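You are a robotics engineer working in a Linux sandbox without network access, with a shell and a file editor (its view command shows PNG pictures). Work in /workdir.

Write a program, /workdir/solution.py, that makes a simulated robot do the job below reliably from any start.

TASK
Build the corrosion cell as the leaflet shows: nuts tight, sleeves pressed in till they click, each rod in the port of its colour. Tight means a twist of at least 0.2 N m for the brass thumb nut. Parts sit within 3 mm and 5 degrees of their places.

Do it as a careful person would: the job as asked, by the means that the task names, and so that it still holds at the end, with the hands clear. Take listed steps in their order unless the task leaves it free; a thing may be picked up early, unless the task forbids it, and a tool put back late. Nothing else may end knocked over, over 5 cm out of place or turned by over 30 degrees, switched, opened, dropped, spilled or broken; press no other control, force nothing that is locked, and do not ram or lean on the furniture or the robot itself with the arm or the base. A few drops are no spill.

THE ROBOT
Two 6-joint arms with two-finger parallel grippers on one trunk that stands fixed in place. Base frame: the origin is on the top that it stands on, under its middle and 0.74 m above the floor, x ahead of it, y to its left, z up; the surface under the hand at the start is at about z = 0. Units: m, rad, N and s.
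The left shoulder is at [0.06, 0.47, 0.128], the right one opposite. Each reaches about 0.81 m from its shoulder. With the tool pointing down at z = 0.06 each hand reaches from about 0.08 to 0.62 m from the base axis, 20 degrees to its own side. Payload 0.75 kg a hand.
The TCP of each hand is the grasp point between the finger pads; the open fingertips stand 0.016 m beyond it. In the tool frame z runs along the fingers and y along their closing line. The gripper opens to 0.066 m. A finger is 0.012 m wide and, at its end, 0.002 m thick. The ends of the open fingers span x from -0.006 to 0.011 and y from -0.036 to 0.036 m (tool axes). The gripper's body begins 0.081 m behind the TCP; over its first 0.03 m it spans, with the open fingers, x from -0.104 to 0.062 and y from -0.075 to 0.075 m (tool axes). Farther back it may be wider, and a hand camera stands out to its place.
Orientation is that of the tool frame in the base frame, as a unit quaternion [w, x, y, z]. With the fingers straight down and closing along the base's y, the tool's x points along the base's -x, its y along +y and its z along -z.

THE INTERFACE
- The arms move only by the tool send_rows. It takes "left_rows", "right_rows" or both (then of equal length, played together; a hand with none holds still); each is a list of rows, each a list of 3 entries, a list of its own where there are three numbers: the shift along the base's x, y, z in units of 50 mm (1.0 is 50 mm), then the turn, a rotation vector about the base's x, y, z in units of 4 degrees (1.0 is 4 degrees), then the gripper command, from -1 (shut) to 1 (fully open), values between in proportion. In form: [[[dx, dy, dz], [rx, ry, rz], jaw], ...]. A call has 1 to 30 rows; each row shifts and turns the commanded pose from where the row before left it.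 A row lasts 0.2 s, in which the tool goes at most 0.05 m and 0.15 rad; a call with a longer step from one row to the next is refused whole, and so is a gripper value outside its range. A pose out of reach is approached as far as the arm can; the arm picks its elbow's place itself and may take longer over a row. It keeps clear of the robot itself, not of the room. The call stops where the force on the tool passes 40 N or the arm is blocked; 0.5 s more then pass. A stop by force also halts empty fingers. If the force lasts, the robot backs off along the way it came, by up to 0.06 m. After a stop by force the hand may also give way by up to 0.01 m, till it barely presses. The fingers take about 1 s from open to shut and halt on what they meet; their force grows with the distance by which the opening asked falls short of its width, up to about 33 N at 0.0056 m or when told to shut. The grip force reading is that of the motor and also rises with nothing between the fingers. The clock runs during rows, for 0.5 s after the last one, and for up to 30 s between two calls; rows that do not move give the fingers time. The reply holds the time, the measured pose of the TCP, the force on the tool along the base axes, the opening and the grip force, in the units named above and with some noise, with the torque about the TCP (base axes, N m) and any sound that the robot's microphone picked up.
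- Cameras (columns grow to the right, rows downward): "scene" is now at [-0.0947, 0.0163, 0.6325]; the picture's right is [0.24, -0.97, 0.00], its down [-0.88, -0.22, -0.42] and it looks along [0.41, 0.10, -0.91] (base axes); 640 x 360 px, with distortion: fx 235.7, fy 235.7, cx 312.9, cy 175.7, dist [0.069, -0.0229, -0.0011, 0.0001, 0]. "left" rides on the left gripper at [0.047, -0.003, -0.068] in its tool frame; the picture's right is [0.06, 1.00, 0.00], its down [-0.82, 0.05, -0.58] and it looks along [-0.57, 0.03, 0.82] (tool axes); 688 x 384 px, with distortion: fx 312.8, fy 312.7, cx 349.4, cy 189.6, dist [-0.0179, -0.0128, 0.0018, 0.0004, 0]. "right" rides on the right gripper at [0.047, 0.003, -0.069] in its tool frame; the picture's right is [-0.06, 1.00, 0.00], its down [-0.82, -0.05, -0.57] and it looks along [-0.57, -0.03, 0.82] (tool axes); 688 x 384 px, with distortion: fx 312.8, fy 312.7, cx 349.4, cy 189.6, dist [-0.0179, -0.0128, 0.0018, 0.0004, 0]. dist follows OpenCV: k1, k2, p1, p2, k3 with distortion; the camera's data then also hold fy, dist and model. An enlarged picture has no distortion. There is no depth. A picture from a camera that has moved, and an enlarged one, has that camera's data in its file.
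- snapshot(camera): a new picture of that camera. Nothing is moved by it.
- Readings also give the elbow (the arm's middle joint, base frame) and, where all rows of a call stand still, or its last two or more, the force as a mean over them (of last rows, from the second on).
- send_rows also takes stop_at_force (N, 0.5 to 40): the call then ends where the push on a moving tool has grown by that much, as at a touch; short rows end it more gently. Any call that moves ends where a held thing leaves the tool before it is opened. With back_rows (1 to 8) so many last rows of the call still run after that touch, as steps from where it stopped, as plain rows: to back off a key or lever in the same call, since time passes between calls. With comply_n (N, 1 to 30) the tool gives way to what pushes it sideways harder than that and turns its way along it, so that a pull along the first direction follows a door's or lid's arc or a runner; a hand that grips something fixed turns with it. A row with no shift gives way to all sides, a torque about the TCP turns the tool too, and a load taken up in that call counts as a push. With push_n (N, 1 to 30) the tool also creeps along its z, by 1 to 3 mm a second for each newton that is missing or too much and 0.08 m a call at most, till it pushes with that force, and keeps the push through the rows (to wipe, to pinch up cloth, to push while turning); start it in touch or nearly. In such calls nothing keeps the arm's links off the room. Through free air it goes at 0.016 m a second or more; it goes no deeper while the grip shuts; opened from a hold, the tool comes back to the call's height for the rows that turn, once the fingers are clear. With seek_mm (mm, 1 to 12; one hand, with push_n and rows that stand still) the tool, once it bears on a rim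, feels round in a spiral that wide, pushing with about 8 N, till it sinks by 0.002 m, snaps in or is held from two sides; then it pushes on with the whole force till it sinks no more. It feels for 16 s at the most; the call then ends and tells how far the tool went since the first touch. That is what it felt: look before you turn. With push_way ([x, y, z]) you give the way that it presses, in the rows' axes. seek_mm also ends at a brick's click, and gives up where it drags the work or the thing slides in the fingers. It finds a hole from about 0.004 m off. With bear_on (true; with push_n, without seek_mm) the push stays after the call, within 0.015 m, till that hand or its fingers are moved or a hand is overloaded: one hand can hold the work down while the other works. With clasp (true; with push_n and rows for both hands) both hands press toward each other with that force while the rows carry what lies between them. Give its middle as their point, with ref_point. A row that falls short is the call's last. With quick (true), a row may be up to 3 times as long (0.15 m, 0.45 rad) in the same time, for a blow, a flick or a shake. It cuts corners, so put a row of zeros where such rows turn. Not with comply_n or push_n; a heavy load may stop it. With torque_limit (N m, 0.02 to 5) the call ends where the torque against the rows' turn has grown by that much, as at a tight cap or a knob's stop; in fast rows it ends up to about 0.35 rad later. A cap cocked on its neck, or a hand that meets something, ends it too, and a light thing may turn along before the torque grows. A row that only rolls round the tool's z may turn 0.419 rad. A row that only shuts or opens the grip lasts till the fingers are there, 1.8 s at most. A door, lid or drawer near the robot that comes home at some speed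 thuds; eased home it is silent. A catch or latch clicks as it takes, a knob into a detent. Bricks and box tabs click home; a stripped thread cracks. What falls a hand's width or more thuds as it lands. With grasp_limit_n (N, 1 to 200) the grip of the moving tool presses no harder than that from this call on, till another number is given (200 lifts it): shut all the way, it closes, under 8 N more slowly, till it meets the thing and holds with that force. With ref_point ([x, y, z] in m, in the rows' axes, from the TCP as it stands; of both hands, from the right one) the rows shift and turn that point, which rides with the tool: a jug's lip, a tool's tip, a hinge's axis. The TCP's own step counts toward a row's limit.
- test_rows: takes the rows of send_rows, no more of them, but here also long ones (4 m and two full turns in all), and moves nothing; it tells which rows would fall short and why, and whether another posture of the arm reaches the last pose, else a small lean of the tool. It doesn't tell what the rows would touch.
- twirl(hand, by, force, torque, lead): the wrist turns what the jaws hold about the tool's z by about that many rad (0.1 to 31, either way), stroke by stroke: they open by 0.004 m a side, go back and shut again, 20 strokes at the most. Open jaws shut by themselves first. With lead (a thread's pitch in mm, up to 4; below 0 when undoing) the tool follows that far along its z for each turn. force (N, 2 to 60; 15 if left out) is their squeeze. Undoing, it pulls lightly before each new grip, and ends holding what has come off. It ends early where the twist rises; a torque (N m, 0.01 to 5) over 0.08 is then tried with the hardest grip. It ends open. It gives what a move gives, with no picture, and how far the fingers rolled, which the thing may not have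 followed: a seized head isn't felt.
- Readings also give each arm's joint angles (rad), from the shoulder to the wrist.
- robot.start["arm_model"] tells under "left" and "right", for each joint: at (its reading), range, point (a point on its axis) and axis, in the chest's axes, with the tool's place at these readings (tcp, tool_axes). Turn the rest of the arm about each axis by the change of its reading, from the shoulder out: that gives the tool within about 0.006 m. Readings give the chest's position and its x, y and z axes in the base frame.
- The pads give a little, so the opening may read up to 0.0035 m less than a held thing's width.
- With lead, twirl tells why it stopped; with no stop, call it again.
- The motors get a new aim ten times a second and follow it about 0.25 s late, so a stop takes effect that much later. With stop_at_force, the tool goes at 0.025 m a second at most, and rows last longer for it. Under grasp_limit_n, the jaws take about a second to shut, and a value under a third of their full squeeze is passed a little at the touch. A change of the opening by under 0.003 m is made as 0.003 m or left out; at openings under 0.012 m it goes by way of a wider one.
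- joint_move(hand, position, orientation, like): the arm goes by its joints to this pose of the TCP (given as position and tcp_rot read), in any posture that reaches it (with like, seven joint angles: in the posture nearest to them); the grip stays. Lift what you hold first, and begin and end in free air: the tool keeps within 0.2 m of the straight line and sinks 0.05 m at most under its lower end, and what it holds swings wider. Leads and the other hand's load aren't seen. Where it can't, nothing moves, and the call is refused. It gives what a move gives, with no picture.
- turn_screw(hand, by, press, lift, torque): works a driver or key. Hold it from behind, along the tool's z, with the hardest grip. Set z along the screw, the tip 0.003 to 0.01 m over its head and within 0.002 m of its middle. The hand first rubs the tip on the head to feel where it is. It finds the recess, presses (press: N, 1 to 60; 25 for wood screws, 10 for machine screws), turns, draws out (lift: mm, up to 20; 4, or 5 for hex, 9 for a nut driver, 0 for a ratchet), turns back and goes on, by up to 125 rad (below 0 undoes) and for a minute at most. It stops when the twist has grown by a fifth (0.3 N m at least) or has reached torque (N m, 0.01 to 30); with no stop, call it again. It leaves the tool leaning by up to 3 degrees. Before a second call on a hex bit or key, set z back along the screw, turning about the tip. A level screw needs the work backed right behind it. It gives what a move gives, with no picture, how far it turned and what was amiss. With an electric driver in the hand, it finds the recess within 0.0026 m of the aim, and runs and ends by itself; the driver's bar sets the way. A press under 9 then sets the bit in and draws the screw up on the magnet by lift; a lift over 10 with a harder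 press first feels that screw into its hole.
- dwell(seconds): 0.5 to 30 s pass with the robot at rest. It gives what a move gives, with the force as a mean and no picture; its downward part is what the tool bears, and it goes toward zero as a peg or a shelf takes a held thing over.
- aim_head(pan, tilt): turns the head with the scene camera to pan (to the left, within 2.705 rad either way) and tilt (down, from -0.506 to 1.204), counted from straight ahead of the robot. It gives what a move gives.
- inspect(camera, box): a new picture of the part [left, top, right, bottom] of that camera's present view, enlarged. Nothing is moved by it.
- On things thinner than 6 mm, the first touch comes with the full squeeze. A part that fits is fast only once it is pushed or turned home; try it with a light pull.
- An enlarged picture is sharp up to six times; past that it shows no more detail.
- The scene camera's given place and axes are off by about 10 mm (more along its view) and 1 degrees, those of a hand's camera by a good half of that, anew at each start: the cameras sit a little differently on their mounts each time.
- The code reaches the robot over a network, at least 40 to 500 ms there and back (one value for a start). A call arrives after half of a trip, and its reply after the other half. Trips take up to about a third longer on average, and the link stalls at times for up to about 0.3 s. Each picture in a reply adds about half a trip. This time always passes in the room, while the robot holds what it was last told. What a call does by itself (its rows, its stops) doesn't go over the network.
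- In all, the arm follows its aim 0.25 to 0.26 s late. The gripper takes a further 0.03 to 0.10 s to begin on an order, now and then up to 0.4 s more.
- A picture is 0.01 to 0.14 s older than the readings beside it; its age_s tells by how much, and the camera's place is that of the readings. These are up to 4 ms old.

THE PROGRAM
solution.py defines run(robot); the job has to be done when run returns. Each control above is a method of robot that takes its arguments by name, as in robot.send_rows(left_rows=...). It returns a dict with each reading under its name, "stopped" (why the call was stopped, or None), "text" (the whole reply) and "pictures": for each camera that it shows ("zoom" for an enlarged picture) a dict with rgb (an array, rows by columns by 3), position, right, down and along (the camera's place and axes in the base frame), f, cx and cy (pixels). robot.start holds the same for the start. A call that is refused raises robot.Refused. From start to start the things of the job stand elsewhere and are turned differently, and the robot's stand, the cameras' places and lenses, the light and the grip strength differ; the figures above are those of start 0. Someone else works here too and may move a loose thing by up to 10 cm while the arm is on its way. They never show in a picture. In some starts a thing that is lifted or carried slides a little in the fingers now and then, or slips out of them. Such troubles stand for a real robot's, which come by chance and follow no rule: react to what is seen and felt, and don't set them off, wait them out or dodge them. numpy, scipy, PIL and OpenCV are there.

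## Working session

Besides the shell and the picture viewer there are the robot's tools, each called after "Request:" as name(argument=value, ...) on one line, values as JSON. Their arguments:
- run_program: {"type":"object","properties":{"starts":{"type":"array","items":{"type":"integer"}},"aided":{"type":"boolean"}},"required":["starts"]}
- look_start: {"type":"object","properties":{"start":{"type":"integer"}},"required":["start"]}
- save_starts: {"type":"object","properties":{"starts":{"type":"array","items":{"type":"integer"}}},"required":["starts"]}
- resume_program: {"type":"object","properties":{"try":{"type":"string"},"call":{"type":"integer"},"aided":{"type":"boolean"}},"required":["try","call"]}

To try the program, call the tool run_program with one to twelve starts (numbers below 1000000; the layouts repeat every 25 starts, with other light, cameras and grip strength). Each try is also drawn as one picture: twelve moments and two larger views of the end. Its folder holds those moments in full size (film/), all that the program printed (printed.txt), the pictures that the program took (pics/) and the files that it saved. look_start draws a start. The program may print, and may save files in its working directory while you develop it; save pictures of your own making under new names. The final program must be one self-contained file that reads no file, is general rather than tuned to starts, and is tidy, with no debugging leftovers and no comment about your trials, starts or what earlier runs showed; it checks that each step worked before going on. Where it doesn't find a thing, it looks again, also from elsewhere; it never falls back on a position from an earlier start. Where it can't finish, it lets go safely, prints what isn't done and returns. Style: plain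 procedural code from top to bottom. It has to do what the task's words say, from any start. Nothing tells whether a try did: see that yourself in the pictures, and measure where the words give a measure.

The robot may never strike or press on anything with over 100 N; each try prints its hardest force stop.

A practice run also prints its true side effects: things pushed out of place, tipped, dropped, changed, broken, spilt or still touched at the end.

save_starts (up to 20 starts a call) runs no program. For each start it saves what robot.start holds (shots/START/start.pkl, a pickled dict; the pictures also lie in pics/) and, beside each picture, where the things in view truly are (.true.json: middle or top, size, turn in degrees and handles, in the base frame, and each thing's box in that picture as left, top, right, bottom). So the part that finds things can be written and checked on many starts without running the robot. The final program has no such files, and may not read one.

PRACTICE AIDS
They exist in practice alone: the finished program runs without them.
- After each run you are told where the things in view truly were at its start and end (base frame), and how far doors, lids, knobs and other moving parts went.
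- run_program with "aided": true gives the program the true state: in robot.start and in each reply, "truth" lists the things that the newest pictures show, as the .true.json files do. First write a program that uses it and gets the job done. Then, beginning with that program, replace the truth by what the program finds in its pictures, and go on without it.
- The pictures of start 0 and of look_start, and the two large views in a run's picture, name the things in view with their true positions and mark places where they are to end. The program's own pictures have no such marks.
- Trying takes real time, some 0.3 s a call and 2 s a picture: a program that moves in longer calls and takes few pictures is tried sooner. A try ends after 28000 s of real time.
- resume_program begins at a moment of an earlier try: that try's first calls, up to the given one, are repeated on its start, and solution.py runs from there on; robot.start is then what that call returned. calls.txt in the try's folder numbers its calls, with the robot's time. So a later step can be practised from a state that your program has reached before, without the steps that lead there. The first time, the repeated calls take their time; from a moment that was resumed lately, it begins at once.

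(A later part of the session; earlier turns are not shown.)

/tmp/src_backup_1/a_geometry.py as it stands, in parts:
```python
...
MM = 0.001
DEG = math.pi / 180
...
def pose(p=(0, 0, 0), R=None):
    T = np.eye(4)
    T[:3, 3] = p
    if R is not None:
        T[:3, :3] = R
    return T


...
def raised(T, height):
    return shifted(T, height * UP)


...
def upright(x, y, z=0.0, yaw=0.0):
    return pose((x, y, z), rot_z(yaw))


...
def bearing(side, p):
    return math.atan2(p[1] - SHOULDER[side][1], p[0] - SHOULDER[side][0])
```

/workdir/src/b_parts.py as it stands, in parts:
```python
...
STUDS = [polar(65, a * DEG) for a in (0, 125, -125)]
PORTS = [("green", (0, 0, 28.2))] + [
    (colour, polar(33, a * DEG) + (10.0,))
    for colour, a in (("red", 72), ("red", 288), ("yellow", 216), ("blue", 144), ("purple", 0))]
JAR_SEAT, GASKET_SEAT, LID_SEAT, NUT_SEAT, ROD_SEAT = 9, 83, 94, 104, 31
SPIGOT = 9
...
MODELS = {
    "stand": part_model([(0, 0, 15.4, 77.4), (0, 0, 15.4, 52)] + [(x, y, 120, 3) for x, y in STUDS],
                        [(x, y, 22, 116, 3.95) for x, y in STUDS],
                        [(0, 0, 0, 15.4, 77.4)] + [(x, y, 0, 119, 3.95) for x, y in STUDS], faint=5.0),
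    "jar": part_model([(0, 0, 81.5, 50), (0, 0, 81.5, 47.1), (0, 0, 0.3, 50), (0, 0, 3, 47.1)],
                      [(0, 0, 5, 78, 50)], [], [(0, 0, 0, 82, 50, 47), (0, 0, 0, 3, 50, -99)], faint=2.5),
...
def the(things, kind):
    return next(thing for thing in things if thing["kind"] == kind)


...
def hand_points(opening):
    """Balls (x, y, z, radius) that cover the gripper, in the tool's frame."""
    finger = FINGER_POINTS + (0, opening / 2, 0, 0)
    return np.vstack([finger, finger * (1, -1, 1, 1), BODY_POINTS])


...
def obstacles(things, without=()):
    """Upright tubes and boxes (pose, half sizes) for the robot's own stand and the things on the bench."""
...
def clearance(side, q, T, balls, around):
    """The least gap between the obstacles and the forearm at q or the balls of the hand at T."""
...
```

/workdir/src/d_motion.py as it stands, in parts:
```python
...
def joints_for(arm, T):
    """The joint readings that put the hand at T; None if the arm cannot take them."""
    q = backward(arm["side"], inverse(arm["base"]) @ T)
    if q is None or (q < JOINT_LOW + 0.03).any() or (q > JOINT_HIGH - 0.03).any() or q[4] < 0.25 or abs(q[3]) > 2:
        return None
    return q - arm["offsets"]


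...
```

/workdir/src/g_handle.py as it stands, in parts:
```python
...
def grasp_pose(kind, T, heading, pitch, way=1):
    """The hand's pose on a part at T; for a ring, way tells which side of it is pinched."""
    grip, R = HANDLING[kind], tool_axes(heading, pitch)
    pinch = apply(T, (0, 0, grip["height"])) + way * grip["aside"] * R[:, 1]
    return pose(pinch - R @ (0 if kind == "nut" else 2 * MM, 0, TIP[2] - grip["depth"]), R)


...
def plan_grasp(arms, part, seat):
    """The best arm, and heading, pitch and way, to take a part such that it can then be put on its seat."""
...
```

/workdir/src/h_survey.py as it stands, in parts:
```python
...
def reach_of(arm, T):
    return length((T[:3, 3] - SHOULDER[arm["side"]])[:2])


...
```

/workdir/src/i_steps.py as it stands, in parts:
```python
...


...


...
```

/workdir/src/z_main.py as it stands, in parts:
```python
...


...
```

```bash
            error = apply(T, pinch) - apply(part["pose"], pinch)
            note('seated',part['name'],error*1e3)
            if length(error[:2]) < 3 * MM and abs(error[2]) < 3 * MM:
                part["seat"] = seat @ pose(inverse(part["pose"])[:2] @ T[:, 3] @ np.eye(3)[:2]) if kind == "jar" else seat
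                return
    part["pose"] = T
    raise Trouble("the %s does not sit in its place" % part["name"])


def install(job, part, seat):
    """Takes a loose part and puts it on its seat, which is given in the stand's frame."""
    things, kind = job["things"], part["kind"]
    stand, handling = the(things, "stand"), HANDLING[kind]
    find(job, things)
    _, arm, how = plan_grasp(job["arms"], part, stand["pose"] @ seat)
    note('PLAN',part['name'],arm and arm['side'],how and np.array(how[:2])/DEG,_)
    if arm is None:
        raise Trouble("no hand can bring the %s to its place" % part["name"])
    if kind == "lid":
        look_at_cell(arm)
    pick(arm, part, how)
    seat = seat @ turned_to_suit(arm, stand["pose"] @ seat)
    travel(arm, raised(stand["pose"] @ seat, handling["rise"]) @ inverse(arm["grip"]))
    see_load(arm)
    if kind != "lid":
        locate(arm, cell_mark(things), 0.012)
    arm["heard"] = ""
    lower(arm, stand["pose"] @ seat, handling["entry"], handling["rest"])
    if kind == "sleeve" and how[1] < 7 * DEG:
        press(arm, stand["pose"] @ seat @ inverse(arm["grip"]))
    part["fast"] = kind != "nut" and (kind != "sleeve" or clicked(arm))
    let_go(arm)
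    check_seated(arm, part, raised(seat, 0.0 if part["fast"] else handling["rest"]))


def pair_off(job, parts, seats):
    """The part that is to go on the first of the seats, chosen such that one hand reaches each part and its seat."""
    cell = the(job["things"], "stand")["pose"]
    costs = [[min(max(0, reach_of(arm, part["pose"]) - 0.5) ** 2 + 3 * max(0, reach_of(arm, cell @ seat) - 0.5) ** 2
                  for arm in job["arms"]) for part in parts] for seat in seats]
    return parts[linear_sum_assignment(costs)[1][0]]


def install_next(job, name, seats):
    """Puts one of the loose parts of this name on the first of the seats that are left for them."""
    find(job, job["things"])
    parts = [thing for thing in job["things"] if thing["name"] == name and thing["seat"] is None]
    install(job, pair_off(job, parts, seats), seats[0])


# ---------------------------------------------------------------- working on a part in the cell

def upright_hand(job, part, opening, pose_of, turns):
    """The arm, and heading and pitch, with which a hand works on a part of the cell as nearly upright as can be."""
    around, options = obstacles(job["things"], [part]), []
    for arm in job["arms"]:
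        for pitch in np.arange(9) * 1.5 * DEG:
            for heading in bearing(arm["side"], part["pose"][:3, 3]) + np.array(turns):
                T = pose_of(part, heading, pitch)
                cost = pose_cost(arm, [T, backed_off(T, HOVER)], opening, around)
                options.append((cost + 12 * pitch, len(options), arm, heading, pitch))
    cost, _, arm, heading, pitch = min(options)
    note('UPRIGHT',part['name'],arm['side'],heading/DEG,pitch/DEG,cost)
    if cost == math.inf:
        raise Trouble("no hand reaches the %s in its place" % part["name"])
    return arm, heading, pitch


def hover_over(job, part, opening, pose_of, turns):
    """Brings a hand over a part of the cell, measures the cell, and returns the arm, its heading and its pitch."""
    find(job, job["things"])
    arm, heading, pitch = upright_hand(job, part, opening, pose_of, turns)
    arm["opening"] = opening
    travel(arm, backed_off(pose_of(part, heading, pitch), HOVER))
    locate(arm, cell_mark(job["things"]), 0.012)
    return arm, heading, pitch


# ---------------------------------------------------------------- the sleeves

def clicked(arm):
    return "snap" in arm["heard"] or "click" in arm["heard"]


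def press(arm, T):
    """Pushes the hand ever harder toward a point below T, till a click is heard or the fingers slide on."""
    for depth in np.arange(0.006, 0.052, 0.005):
        if clicked(arm) or arm["force"][2] > 31 or hand_at(arm)[2, 3] < T[2, 3] - 0.003:
            return
        sink(arm, raised(T, -depth))


def fingertips_on(sleeve, heading, pitch):
    R = tool_axes(heading, pitch)
    return pose(apply(sleeve["pose"], (0, 0, MODELS["sleeve"]["top"])) - R @ TIP, R)


def press_home(job, sleeve):
    """Presses a sleeve that stands in its port home with the fingertips."""
    arm, heading, pitch = hover_over(job, sleeve, 0.0125, fingertips_on, HEADINGS)
    T = fingertips_on(sleeve, heading, pitch)
    close_in(arm, raised(T, 0.005))
    arm["heard"] = ""
    dip(arm, hand_at(arm)[2, 3] - T[2, 3] + 0.002)
    press(arm, T)
    sleeve["fast"] = clicked(arm)
    glide(arm, hand_at(arm))
    lift(arm, 0.05)
    if not sleeve["fast"]:
        raise Trouble("a sleeve does not click")


# ---------------------------------------------------------------- the nuts

LEAD = 1.25 * MM / (2 * math.pi)    # the thread's way for each rad
ROLL_STIFFNESS = 8.6                # N m for each rad by which the last joint trails its command
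TIGHT = 0.2                         # N m
NUT_OPENING = 0.037


def on_nut(nut, heading, pitch):
    return grasp_pose("nut", nut["pose"], heading, pitch)


def nut_height(nut):
    return nut["seat"][2, 3] - NUT_SEAT * MM


def set_nut_height(things, nut, height):
    nut["seat"] = raised(nut["seat"], float(np.clip(height, 0, HANDLING["nut"]["rest"])) - nut_height(nut))
    nut["pose"] = the(things, "stand")["pose"] @ nut["seat"]


def surround_nut(job, nut):
    """Puts open fingers round a nut on its stud. Returns the arm and the angles between which its hand can roll."""
    arm, heading, pitch = hover_over(job, nut, NUT_OPENING + 0.003, on_nut, [0.0])
    T = measure(arm, nut, 0.004)
    if T is None:
        raise Trouble("a nut is not seen on its stud")
    note('nut height %.1f, measured %.1f'%(nut_height(nut)*1e3,(nut_height(nut)+T[2,3]-nut['pose'][2,3])*1e3))
    close_in(arm, on_nut(nut, heading, pitch))
    around, balls, span = obstacles(job["things"], [nut]), hand_points(NUT_OPENING), []
    for sign in (-1, 1):
        postures = [np.r_[arm["aim"][:5], sign * a] for a in np.arange(0.5, 2.65, 0.15)]
        free = [clearance(arm["side"], q, hand_at(arm, q), balls[len(FINGER_POINTS) * 2:], around) > 0.012 for q in postures]
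        span.append(postures[max(0, (free + [False]).index(False) - 1)][5])
    note('span',span)
    return arm, span


def regrip(arm, nut, angle, force):
    """Lets go of the nut, rolls back to an angle, follows the nut down and grips it again."""
    set_opening(arm, NUT_OPENING)
    stopped = roll(arm, angle)
    above = hand_at(arm)[2, 3] - on_nut(nut, 0.0, 0.0)[2, 3]
    if above > 1.2 * MM and not stopped:
        dip(arm, above - 0.3 * MM)
    shut(arm, force)
    note('regrip',(hand_at(arm)[:3,3]-on_nut(nut,0,0)[:3,3])*1e3,arm['width'],arm['reply'][arm['side']+'_grip_force'])
    if stopped or not grips(arm, "nut"):
        raise Trouble("the fingers lost a nut")


def lag_after_roll(arm, to, step=0.4):
    """Rolls the hand, and returns how far its last joint then trails."""
    if roll(arm, to, step):
        raise Trouble("the hand was stopped while turning a nut")
    note('rolled to %.2f lag %.1f torque %.2f'%(to,(arm['aim'][5]-arm['q'][5])*1e3,arm['reply'][arm['side']+'_ft_torque'][2]),arm['force'],(hand_at(arm)[:3,3])*1e3)
    return arm["aim"][5] - arm["q"][5]


def leave_nut(arm):
    set_opening(arm, NUT_OPENING)
    roll(arm, 0.0)
    lift(arm, 0.05)


def run_down(job, nut):
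    """Spins a nut down till it is a little above the lid, which one nut alone would tilt."""
    arm, (low, high) = surround_nut(job, nut)
    while nut_height(nut) > 1.3 * MM:
        angle = min(high - low, (nut_height(nut) - 1.2 * MM) / LEAD)
        regrip(arm, nut, max(low, min(-angle / 2, high - angle)), 14)
        lag_after_roll(arm, arm["aim"][5] + angle)
        set_nut_height(job["things"], nut, nut_height(nut) - angle * LEAD)
    leave_nut(arm)


def tighten(job, nut):
    """Turns a nut with a light grip till it resists, and then in short strokes with the hardest grip till it is tight."""
    arm, (low, high) = surround_nut(job, nut)
    roll(arm, -0.45)
    free = lag_after_roll(arm, 0.45, 0.3)
    twist = lambda to, step: (lag_after_roll(arm, to, step) - free) * ROLL_STIFFNESS
    snug, twists = nut["fast"], []
    for _ in range(8):
        if snug:
            break
        regrip(arm, nut, low, 14)
        for to in np.linspace(low, high, 2 + int((high - low) / 1.1))[1:]:
            set_nut_height(job["things"], nut, nut_height(nut) - (to - arm["aim"][5]) * LEAD)
            snug = twist(to, 0.4) > 0.075
            if snug:
                break
    while len(twists) < 14 and not (twists and (twists[-1] > 0.3 or len(twists) > 1 and min(twists[-2:]) > TIGHT)):
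        regrip(arm, nut, -0.45, 200)
        twists.append(twist(0.45, 0.15))
    note('TWISTS',np.array(twists))
    nut["fast"] = max(twists[-2:]) > TIGHT
    leave_nut(arm)
    if not nut["fast"]:
        raise Trouble("a nut does not get tight")
E
cat > src/z_main.py <<'E'
# ---------------------------------------------------------------- the job

def persist(job, step, *arguments, tries=5):
    """Carries out a step; after trouble it frees the hands and begins the step again."""
    for left in range(tries - 1, -1, -1):
        note('STEP',step.__name__,[a for a in arguments if isinstance(a,str)],checkpoint(job))
        try:
            return step(job, *arguments)
        except (Trouble, job["robot"].Refused) as trouble:
            note('TROUBLE',trouble,trouble_picture(job))
            print("%s; %s" % (trouble, "trying again" if left else "giving up"))
            for arm in job["arms"]:
                back_off(arm)
    raise Trouble("a step failed %d times" % tries)


def install_all(job, name, places):
    """Puts the parts of a name on their seats, given in mm in the stand's frame."""
    seats = [pose(np.array(place) * MM) for place in places]
    for done in range(len(seats) - sum(t["name"] == name and t["seat"] is None for t in job["things"]), len(seats)):
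        persist(job, install_next, name, seats[done:], tries=7)


def build_cell(job):
    """The leaflet's steps, in their order."""
    things = job["things"]
    of_kind = lambda kind: [thing for thing in things if thing["kind"] == kind]
    install_all(job, "jar", [(0, 0, JAR_SEAT)])
    install_all(job, "gasket", [(*the(things, "jar")["seat"][:2, 3] / MM, GASKET_SEAT)])
    install_all(job, "lid", [(0, 0, LID_SEAT)])

    install_all(job, "nut", [(x, y, NUT_SEAT) for x, y in STUDS])
    if len(loose(things, "sleeve")) == len(PORTS):
        for step in (run_down, tighten, tighten):
            for nut in of_kind("nut"):
                persist(job, step, nut, tries=3)

    install_all(job, "sleeve", [(x, y, LID_SEAT + z - SPIGOT) for _, (x, y, z) in PORTS[::-1]])
    for sleeve in of_kind("sleeve"):
        if not sleeve["fast"]:
            persist(job, press_home, sleeve, tries=3)

    for colour in dict(PORTS):
        install_all(job, colour + " rod", [(x, y, ROD_SEAT) for c, (x, y, _) in PORTS if c == colour])


def new_job(robot):
    things = new_things()
    right, left = (new_arm(robot, side, things) for side in ("right", "left"))
    right["other"], left["other"] = left, right
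    return {"robot": robot, "things": things, "arms": [right, left], "eye": np.zeros(6)}


def clear_the_view(job):
    """Lifts the hands well over the bench, of which nothing is known yet, and turns the head toward it."""
    for arm in job["arms"]:
        if hand_at(arm)[2, 3] < 0.3:
            play_freely(arm, [arm["aim"] - SHOULDER_JOINT * a for a in (0.1, 0.2, 0.3)])
        park(arm)
    job["robot"].aim_head(pan=0.0, tilt=1.0)


def run(robot):
    job = new_job(robot)
    try:
        persist(job, clear_the_view)
        persist(job, calibrate_all)
        build_cell(job)
    except (Trouble, robot.Refused) as trouble:
        print("Stopped:", trouble)
    for arm in job["arms"]:
        try:
            if arm["load"] is not None:
                back_off(arm)
            park(arm)
        except (Trouble, robot.Refused) as trouble:
            print("The %s hand is not clear: %s" % (arm["side"], trouble))
    parts = [thing for thing in job["things"] if thing["kind"] in HANDLING]
    undone = [part["name"] + (" not in place" if part["seat"] is None else " not fast")
              for part in parts if part["seat"] is None or not part["fast"]]
    print("Not done: " + ", ".join(undone) if undone else "The cell is built.")
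E
cat > my/z_hooks.py <<'E'
# ---- development hooks (not part of the final program)
import os as _os, pickle as _pk, time as _time, traceback as _tb
np.set_printoptions(precision=2,suppress=True,linewidth=200)
_LOG=open('log.txt','w'); _os.makedirs('dbg',exist_ok=True); _os.makedirs('states',exist_ok=True)
_S={'calls':0,'clock':0,'n':0,'t0':_time.time(),'truth':None}
def note(*a): print('[%d|%.0f|%.0f]'%(_S['calls'],_S['clock'],_time.time()-_S['t0']),*a,file=_LOG,flush=True)
def fmt(T): return '(%.1f %.1f %.1f | tilt %.1f %.1f yaw %.1f)'%(*(T[:3,3]*1000),T[0,2]/DEG,T[1,2]/DEG,yaw_of(T)/DEG)
def tru(kind,T):
    w={'rod':'electrode','long rod':'electrode'}.get(kind,kind); c=[t for t in _S['truth'] or [] if t['name'].split()[-1] in (w,kind.split()[-1])]
    if not c: return ''
    t=min(c,key=lambda t:length(np.subtract(t['centre'][:2],T[:2,3])))
    return 'TRUE %.0f %.0f z %.0f..%.0f yaw %s'%(t['centre'][0]*1e3,t['centre'][1]*1e3,t['foot_top_z'][0]*1e3,t['foot_top_z'][1]*1e3,t.get('yaw')) if length(np.subtract(t['centre'][:2],T[:2,3]))<0.06 else ''
class Wrap:
    def __init__(s,rb): s.rb=rb; s.start=rb.start; s.Refused=rb.Refused
    def __getattr__(s,name):
        def call(**k):
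            r=getattr(s.rb,name)(**k); _S['calls']+=1; _S['clock']=r.get('clock',_S['clock'])
            if r.get('truth'): _S['truth']=r['truth']
            extra=[l for l in r['text'].split('\n') if not l.startswith(('clock','left_','right_','chest','head pan','left joints allow','right joints allow','taken')) and 'times; it has' not in l]
            if name not in('snapshot','inspect','joint_move') and (r['stopped'] or 'heard' in r['text'] or 'out of reach' in r['text'] or 'push_n' in k):
                h=k.get('hand') or ('left' if 'left_rows' in k else 'right')
                note('   >',name,'F',r.get(h+'_ft_force'),'w',r.get(h+'_gripper_width'),'|',' / '.join(extra)[:420])
            return r
        return call
def _draw(view,P):
    im=np.ascontiguousarray((255*(np.clip(view['rgb'][:,:,::-1],0,255)/255)**0.8).astype(np.uint8))
    for k,pts in enumerate(P):
        for u in project(view,pts):
            if abs(u).max()<3000: cv2.circle(im,tuple(int(v) for v in u*8),7,[(255,0,255),(0,255,255),(255,255,0)][k%3],-1,cv2.LINE_AA,3)
    return im
def dbg(view,name,*items,others=(),**extra):
    _S['n']+=1; f='dbg/%03d_%s'%(_S['n'],name.replace(' ','_'))
    cv2.imwrite(f+'.jpg',_draw(view,[apply(T,outline(MODELS[k],T,view,others,7)[0]) for k,T in items]))
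    d={k:v for k,v in view.items() if k not in('rgb','raw','hidden','hsv')}; d['pic']={k:v for k,v in view['raw'].items() if k!='rgb'}
    d['jpg']=cv2.imencode('.jpg',np.clip(view['raw']['rgb'],0,255).astype(np.uint8),[cv2.IMWRITE_JPEG_QUALITY,97])[1]; d['hidden']=None if view['hidden'] is None else cv2.imencode('.png',view['hidden'])[1]; d.update(extra,others=others)
    _pk.dump(d,open(f+'.pkl','wb'))
    return '#%d'%_S['n']
_make_view=make_view
def make_view(picture,camera):
    v=_make_view(picture,camera); v['raw']=picture; return v
def checkpoint(job):
    rb=job['robot']
    for o in [job]+job['arms']: o['robot']=None
    _pk.dump(dict(job=job,calls=_S['calls'],pictures={k:dict(p,rgb=p['rgb'][:,:,:1]*0) for k,p in rb.start['pictures'].items()}),open('states/%d.pkl'%_S['calls'],'wb'))
    for o in [job]+job['arms']: o['robot']=rb
    return ''
def trouble_picture(job):
    return _tb.format_exc().strip().split('\n')[-3].strip()[-60:]
def load_state(path,robot):
    d=_pk.load(open(path,'rb')); _S['calls']=d['calls']; robot.start=dict(robot.start,pictures=d['pictures']); job=d['job']
    for o in [job]+job['arms']: o['robot']=robot
    return job
_run=run
def run(robot):
    try: _run(Wrap(robot))
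    finally: note('END'); print('calls',_S['calls'],'clock %.0f'%_S['clock'],'real %.0f'%(_time.time()-_S['t0']))
E
cat > build.sh <<'E'
#!/bin/bash
# build.sh dev [extra main]  -> development build;  build.sh final -> final program
cd /workdir
join() { for f in src/[a-z]_*.py; do sed -e :a -e '/^\n*$/{$d;N;ba' -e '}' "$f"; echo; echo; done | sed -e :a -e '/^\n*$/{$d;N;ba' -e '}'; }
if [ "$1" = final ]; then join | grep -vE '^\s*note\(' > solution.py; else shift; (join; echo; cat my/z_hooks.py "$@") > solution.py; fi
python3 -m py_compile solution.py && echo built $(wc -l < solution.py)
E
sed -i "s#src/\[a-y\]_#src/[a-z]_#" my/dev.py && ./build.sh dev && python3 -m pyflakes solution.py 2>&1 | head
```

```text
built 1950
python3.13: No module named pyflakes
```

```bash
cd /workdir && wc -l src/*.py my/z_hooks.py; grep -n "^def " solution.py | awk '{print $2}' | cut -d'(' -f1 | sort | uniq -d; grep -n "GRIPS\|LIFT\[" solution.py | head; grep -h -i "heard" runs/024_start13/log.txt runs/011_start4/log.txt runs/012_start4/log.txt 2>/dev/null | cut -c1-400 | head -5; grep -i -n "heard" runs/024_start13/printed.txt | head -3; nproc; free -g | head -2
```

```text
  148 src/a_geometry.py
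  190 src/b_parts.py
  217 src/c_vision.py
  264 src/d_motion.py
  141 src/e_look.py
  227 src/f_find.py
  252 src/g_handle.py
  131 src/h_survey.py
  234 src/i_steps.py
   81 src/z_main.py
   56 my/z_hooks.py
 1941 total
make_view
run
[184|364]    > send_rows {} F [-8.9, -16.2, 13.0] w 0.0201 | heard: snap
2
               total        used        free      shared  buff/cache   available
Mem:               3           0           3           0           0           3
```

```bash
cd /workdir && cat > my/t15.py <<'E'
exec(open('/workdir/my/dev.py').read())
import json,time
def note(*a): pass
class RB: pass
def layout(s):
    tr={}
    for f in glob.glob('/workdir/shots/%d/pics/*.true.json'%s):
        t=json.load(open(f)); t=t if isinstance(t,list) else t['things']
        for x in t: tr[(x['name'],round(x['centre'][0],2),round(x['centre'][1],2))]=x
    rb=RB(); rb.start=pickle.load(open('/workdir/shots/%d/start.pkl'%s,'rb')); job=new_job(rb); th=job['things']
    for t in th: t['doubt']=0
    for x in tr.values():
        w=x['name'].split(); name=w[0]+' rod' if w[-1] not in MODELS or w[-1]=='rod' else w[-1]
        c=[t for t in th if t['name']==name and t['pose'] is None]
        if c: c[0]['pose']=upright(*x['centre'][:2],x['foot_top_z'][0],(x['yaw']+90)*DEG)
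    rods=np.array([t['pose'][:2,3] for t in th if 'colour' in t and t['pose'] is not None]); d=rods[rods[:,1].argmax()]-rods[rods[:,1].argmin()]
    the(th,'rack')['pose']=upright(*rods.mean(0),0,math.atan2(-d[0],d[1])); the(th,'leaflet')['pose']=upright(max(0.44,the(th,'stand')['pose'][0,3]+0.11),0.02)
    return job
for s in [int(a) for a in sys.argv[1:]] or range(20):
    job=layout(s); th=job['things']; out=[]; t0=time.time(); st=the(th,'stand')
    if st['pose'] is None: print(s,'no stand'); continue
    steps=[('jar',[(0,0,JAR_SEAT)]),('gasket',[(0,0,GASKET_SEAT)]),('lid',[(0,0,LID_SEAT)]),('nut',[(x,y,NUT_SEAT) for x,y in STUDS]),('sleeve',[(x,y,LID_SEAT+z-SPIGOT) for _,(x,y,z) in PORTS[::-1]])]+[(c+' rod',[(x,y,ROD_SEAT) for k,(x,y,_) in PORTS if k==c]) for c in dict(PORTS)]
    for name,places in steps:
        seats=[pose(np.array(p)*MM) for p in places]; o=[]
        for i in range(len(seats)):
            parts=[t for t in th if t['name']==name and t['seat'] is None]; known=[t for t in parts if t['pose'] is not None]
            if known:
                part=pair_off(job,known,seats[i:i+len(known)]); c,arm,how=plan_grasp(job['arms'],part,st['pose']@seats[i])
                o.append('XXX' if arm is None else '%s%.0f%s'%(arm['side'][0].upper(),how[1]/DEG,'(%.1f)'%c if c>3 else ''))
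            else: part=parts[0]
            part['seat']=seats[i]; part['pose']=st['pose']@seats[i]
        if name=='nut':
            for n in [t for t in th if t['kind']=='nut']:
                try: a,h,p=upright_hand(job,n,0.04,on_nut,[0.]); o.append('t%s%.1f/%.2f'%(a['side'][0],p/DEG,joints_for(a,on_nut(n,h,p))[2]))
                except Trouble: o.append('tXXX')
        out.append(name[0]+':'+','.join(o))
    print(s,'%.0fs'%(time.time()-t0),*out,flush=True)
E
timeout 570 python3 my/t15.py
```

```text
0 9s j:L0 g:L0 l:L5 n:R0,R0,R0,tr0.0/1.39,tr0.0/1.50,tr0.0/1.88 s:R0,R0(3.1),R0 g:R15 r:R15,R15 y:R15 b:R15 p:R15
1 11s j:L0 g:L0 l:L0 n:R0,R0,R0,tr0.0/1.23,tl0.0/1.59,tr0.0/1.54 s:R0,R0(3.1),R0(3.2) g:R15 r:R15,R15 y:R15 b:R20 p:R15
2 8s j:R0 g:L0 l:L15 n:R0,R0,R0,tr0.0/0.94,tr0.0/1.05,tr0.0/1.58 s:R10(4.0),R0,XXX g:R15 r:R10,R15 y:R15 b:R15 p:R20
3 12s j:L0 g:L0 l:L0 n:R0,R0,R-10(3.2),tr0.0/1.20,tr0.0/1.41,tl0.0/1.45 s:R0(3.2),R0,R0 g:R15 r:R15,R15 y:R10 b:R15 p:R15
4 11s j:L0 g:L0 l:L0 n:R0,R0,R0,tr0.0/1.13,tr0.0/1.03,tr0.0/1.62 s:R5(3.7),R0,XXX g:R15 r:R15,R15 y:R15 b:R15 p:R15
5 11s j:L0 g:L0 l:L0 n:R0,R5,R0,tr0.0/1.18,tl0.0/1.69,tr0.0/1.45 s:R0,R0,R0 g:R15 r:R15,R15 y:R15 b:R5 p:R15
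6 9s j:L0 g:L0 l:L0 n:R5,R10(3.1),R0,tr3.0/0.83,tl0.0/1.33,tr0.0/1.38 s:R0(3.1),R0,R0 g:R15 r:R15,R15 y:R15 b:R25 p:R25
7 9s j:L0 g:L0 l:L5 n:R-10(3.8),R40(6.7),R0,tl0.0/1.30,tr7.5/0.74,tr0.0/1.30 s:R10(3.9),R5(3.4),R-10(4.9) g:R20 r:R20,R15 y:R15 b:R25 p:R45(9.5)
8 9s j:L0 g:L0 l:L0 n:R15(3.6),R0,R0,tl0.0/1.39,tr0.0/1.35,tr0.0/1.11 s:L5(3.9),R0,R-5(3.6) g:R15 r:R15,R20 y:R15 b:R15 p:R15(3.1)
9 11s j:L0 g:L0 l:L0 n:R-10(3.7),R0,L0,tl0.0/1.54,tr0.0/1.37,tr0.0/1.29 s:R0,R0,R0 g:R15 r:R15,R15 y:R10 b:R15 p:R15
10 11s j:L0 g:L0 l:L0 n:R0,R0,R-5,tr0.0/1.73,tr0.0/1.21,tr0.0/1.19 s:R0,R0,L0 g:R15 r:R15,R15 y:R15 b:R15 p:R15
11 11s j:L0 g:L0 l:L0 n:R0,R5,R0,tr0.0/0.95,tr0.0/1.50,tl0.0/1.45 s:R0(3.1),L0(3.1),R15(5.7) g:R15 r:R15,R15 y:R15 b:R15 p:R15
12 9s j:R0 g:L0 l:L15 n:R0,R-10(3.2),XXX,tr0.0/0.87,tl0.0/1.00,tr0.0/1.53 s:R0,R5(3.4),R0 g:R15 r:R15,R15 y:R15 b:R15 p:R20
13 8s j:L0 g:L0 l:L5 n:R40(6.6),XXX,R0,tl0.0/1.30,tr7.5/0.74,tr0.0/1.30 s:R-5(3.8),L0,R0 g:R20 r:R20,R15 y:R15 b:R25 p:R45(4.6)
14 6s j:R15 g:R0 l:L25 n:R15(3.5),R0,R0,tl6.0/0.79,tr0.0/1.36,tr0.0/0.93 s:R-10(4.9),R0,R0 g:R15 r:R15,R20 y:R15 b:R15 p:R15(3.1)
15 7s j:R0 g:L0 l:L15 n:XXX,R0,R5,tl0.0/1.00,tr0.0/0.87,tr0.0/1.53 s:R0,R0,R0 g:R15 r:R15,R15 y:R15 b:R15 p:R20
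16 8s j:L20 g:L0 l:L15 n:R5,R5,R0,tr1.5/0.79,tl0.0/1.00,tr0.0/1.44 s:R0,R0,R0 g:R15 r:R15,R15 y:R15 b:R20 p:R40(3.1)
17 10s j:L0 g:L0 l:L0 n:R0,R0,R-10(3.6),tr0.0/1.23,tr0.0/1.56,tl0.0/1.39 s:R0,R0,R0 g:R15 r:R15,R15 y:R15 b:R15 p:R15
18 10s j:L0 g:L0 l:L0 n:R5,R30(5.7),R0,tl0.0/1.48,tl0.0/0.92,tr0.0/1.41 s:L0(3.5),R0,R0 g:R15 r:R15,R15 y:R15 b:R20 p:R35
19 13s j:L0 g:L0 l:L0 n:R5,L5,R0,tr3.0/0.77,tr0.0/1.38,tl0.0/1.38 s:R-5(3.7),L-5(4.1),R0 g:R15 r:R15,R15 y:R15 b:R20 p:R35
```

```bash
cd /workdir && cat > my/t16.py <<'E'
src=open('/workdir/my/t15.py').read(); exec(src[:src.index('for s in [int')])
s=int(sys.argv[1]); job=layout(s); th=job['things']; st=the(th,'stand'); R=job['arms'][0]
def seat(name,places):
    for p,t in zip(places,[t for t in th if t['name']==name]): t['seat']=pose(np.array(p)*MM); t['pose']=st['pose']@t['seat']
seat('jar',[(0,0,9)]); seat('gasket',[(0,0,83)]); seat('lid',[(0,0,94)]); seat('nut',[(x,y,104) for x,y in STUDS]); seat('sleeve',[(x,y,85+z) for _,(x,y,z) in PORTS])
for c in dict(PORTS): seat(c+' rod',[(x,y,31) for k,(x,y,_) in PORTS if k==c])
rod=[t for t in th if t['name']=='purple rod'][0]; around=obstacles(th,[rod]); b=bearing('right',rod['pose'][:3,3]); print('reach',reach_of(R,rod['pose']),'bearing',b/DEG)
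for pitch in (5,10,15,20,25,30,45):
    o=[]
    for h in np.arange(-6,7)*10:
        T=grasp_pose('rod',rod['pose'],b+h*DEG,pitch*DEG); q=joints_for(R,T); q2=joints_for(R,raised(T,0.101))
        o.append('  --  ' if q is None else '%5.1f%s'%(1e3*clearance('right',q,T,hand_points(0.025),around),' ' if q2 is not None else '!'))
    print('%2d'%pitch,*o)
E
python3 my/t16.py 13; python3 my/t16.py 16;  python3 my/t16.py 19
```

```text
reach 0.5592038984127345 bearing 57.190899335160395
 5   5.0!   4.4!   5.5!   4.2!   1.5!  -2.6!  -4.3!  -4.8!  -3.7!  -3.6!  -3.0!  -3.3!  -4.8!
10   2.8!   2.7!   4.8!   1.6!  -0.6!  -4.8!  -5.7!  -5.4!  -4.5!  -3.2!  -2.5!  -3.7!  -3.5!
15   0.7!   1.2!   1.9   -0.8   -2.5   -6.7   -7.3   -5.4   -4.5   -3.5   -2.3   -3.6!  -2.0!
20  -1.1!   0.5   -0.9   -1.9   -4.2   -8.3   -7.1   -6.6   -4.0   -3.4   -2.1   -3.0   -0.3!
25  -3.1   -0.8   -3.0   -3.6   -5.6   -8.6   -7.5   -6.4   -4.8   -2.3   -2.5   -3.1    0.4 
30  -4.1   -2.1   -3.4   -6.1   -6.6   -7.4   -7.9   -5.7   -4.9   -2.2   -2.4   -2.7   -0.6 
45  -3.6   -2.9   -3.3   -8.4   -6.5   -8.6   -7.9   -5.1   -4.4   -2.1   -2.1   -3.5   -0.5 
reach 0.5325104481319568 bearing 53.07448950534648
 5   5.0!   4.4!   5.4!   4.3!   1.6   -2.6   -4.3   -4.8   -3.7   -3.6!  -3.0!  -3.3!  -4.8!
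10   2.8    2.6    4.9    1.6   -0.5   -4.7   -5.7   -5.5   -4.5   -3.2   -2.6   -3.7   -3.5 
15   0.7    1.1    2.0   -0.8   -2.4   -6.7   -7.3   -5.4   -4.6   -3.5   -2.4   -3.6   -2.0 
20  -1.1    0.5   -0.8   -1.9   -4.1   -8.3   -7.0   -6.6   -4.0   -3.5   -2.0   -3.0   -0.4 
25  -3.1   -0.9   -2.9   -3.6   -5.6   -8.6   -7.5   -6.5   -4.8   -2.2   -2.5   -3.1    0.3 
30  -4.2   -2.2   -3.3   -6.1   -6.5   -7.5   -7.9   -5.7   -5.0   -2.3   -2.4   -2.8   -0.6 
45  -3.6   -2.9   -3.2   -8.3   -6.5   -8.7   -7.9   -5.1   -4.4   -2.2   -2.1   -3.5   -0.6 
reach 0.5420306577563967 bearing 60.00248446279723
 5   5.5!   4.4!   6.2!   3.2!  -0.2!  -3.8!  -4.8!  -4.3!  -3.7!  -3.6!  -2.9!  -4.4!  -3.9!
10   3.1!   3.2!   3.2    1.0   -2.3   -5.6   -5.8   -4.5   -4.4   -3.2   -2.6   -4.2!  -2.3!
15   0.8    2.5    1.0   -1.1   -4.4   -6.9   -6.5   -5.4   -3.5   -3.5   -2.5   -3.5   -0.6 
20  -1.1    1.8   -1.0   -3.6   -6.2   -7.2   -6.6   -6.1   -4.0   -2.3   -2.9   -2.3    1.2 
25  -3.1    0.6   -3.5   -4.7   -7.8   -6.4   -7.9   -4.8   -4.8   -2.1   -2.7   -1.3    1.3 
30  -2.9    0.1   -5.4   -6.2   -8.7   -7.2   -7.6   -5.7   -2.8   -2.0   -2.3   -1.5    1.0 
45  -3.5   -2.1   -5.4   -8.4   -7.7   -6.5   -8.1   -4.4   -2.9   -2.1   -2.9   -2.7    0.5 
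```

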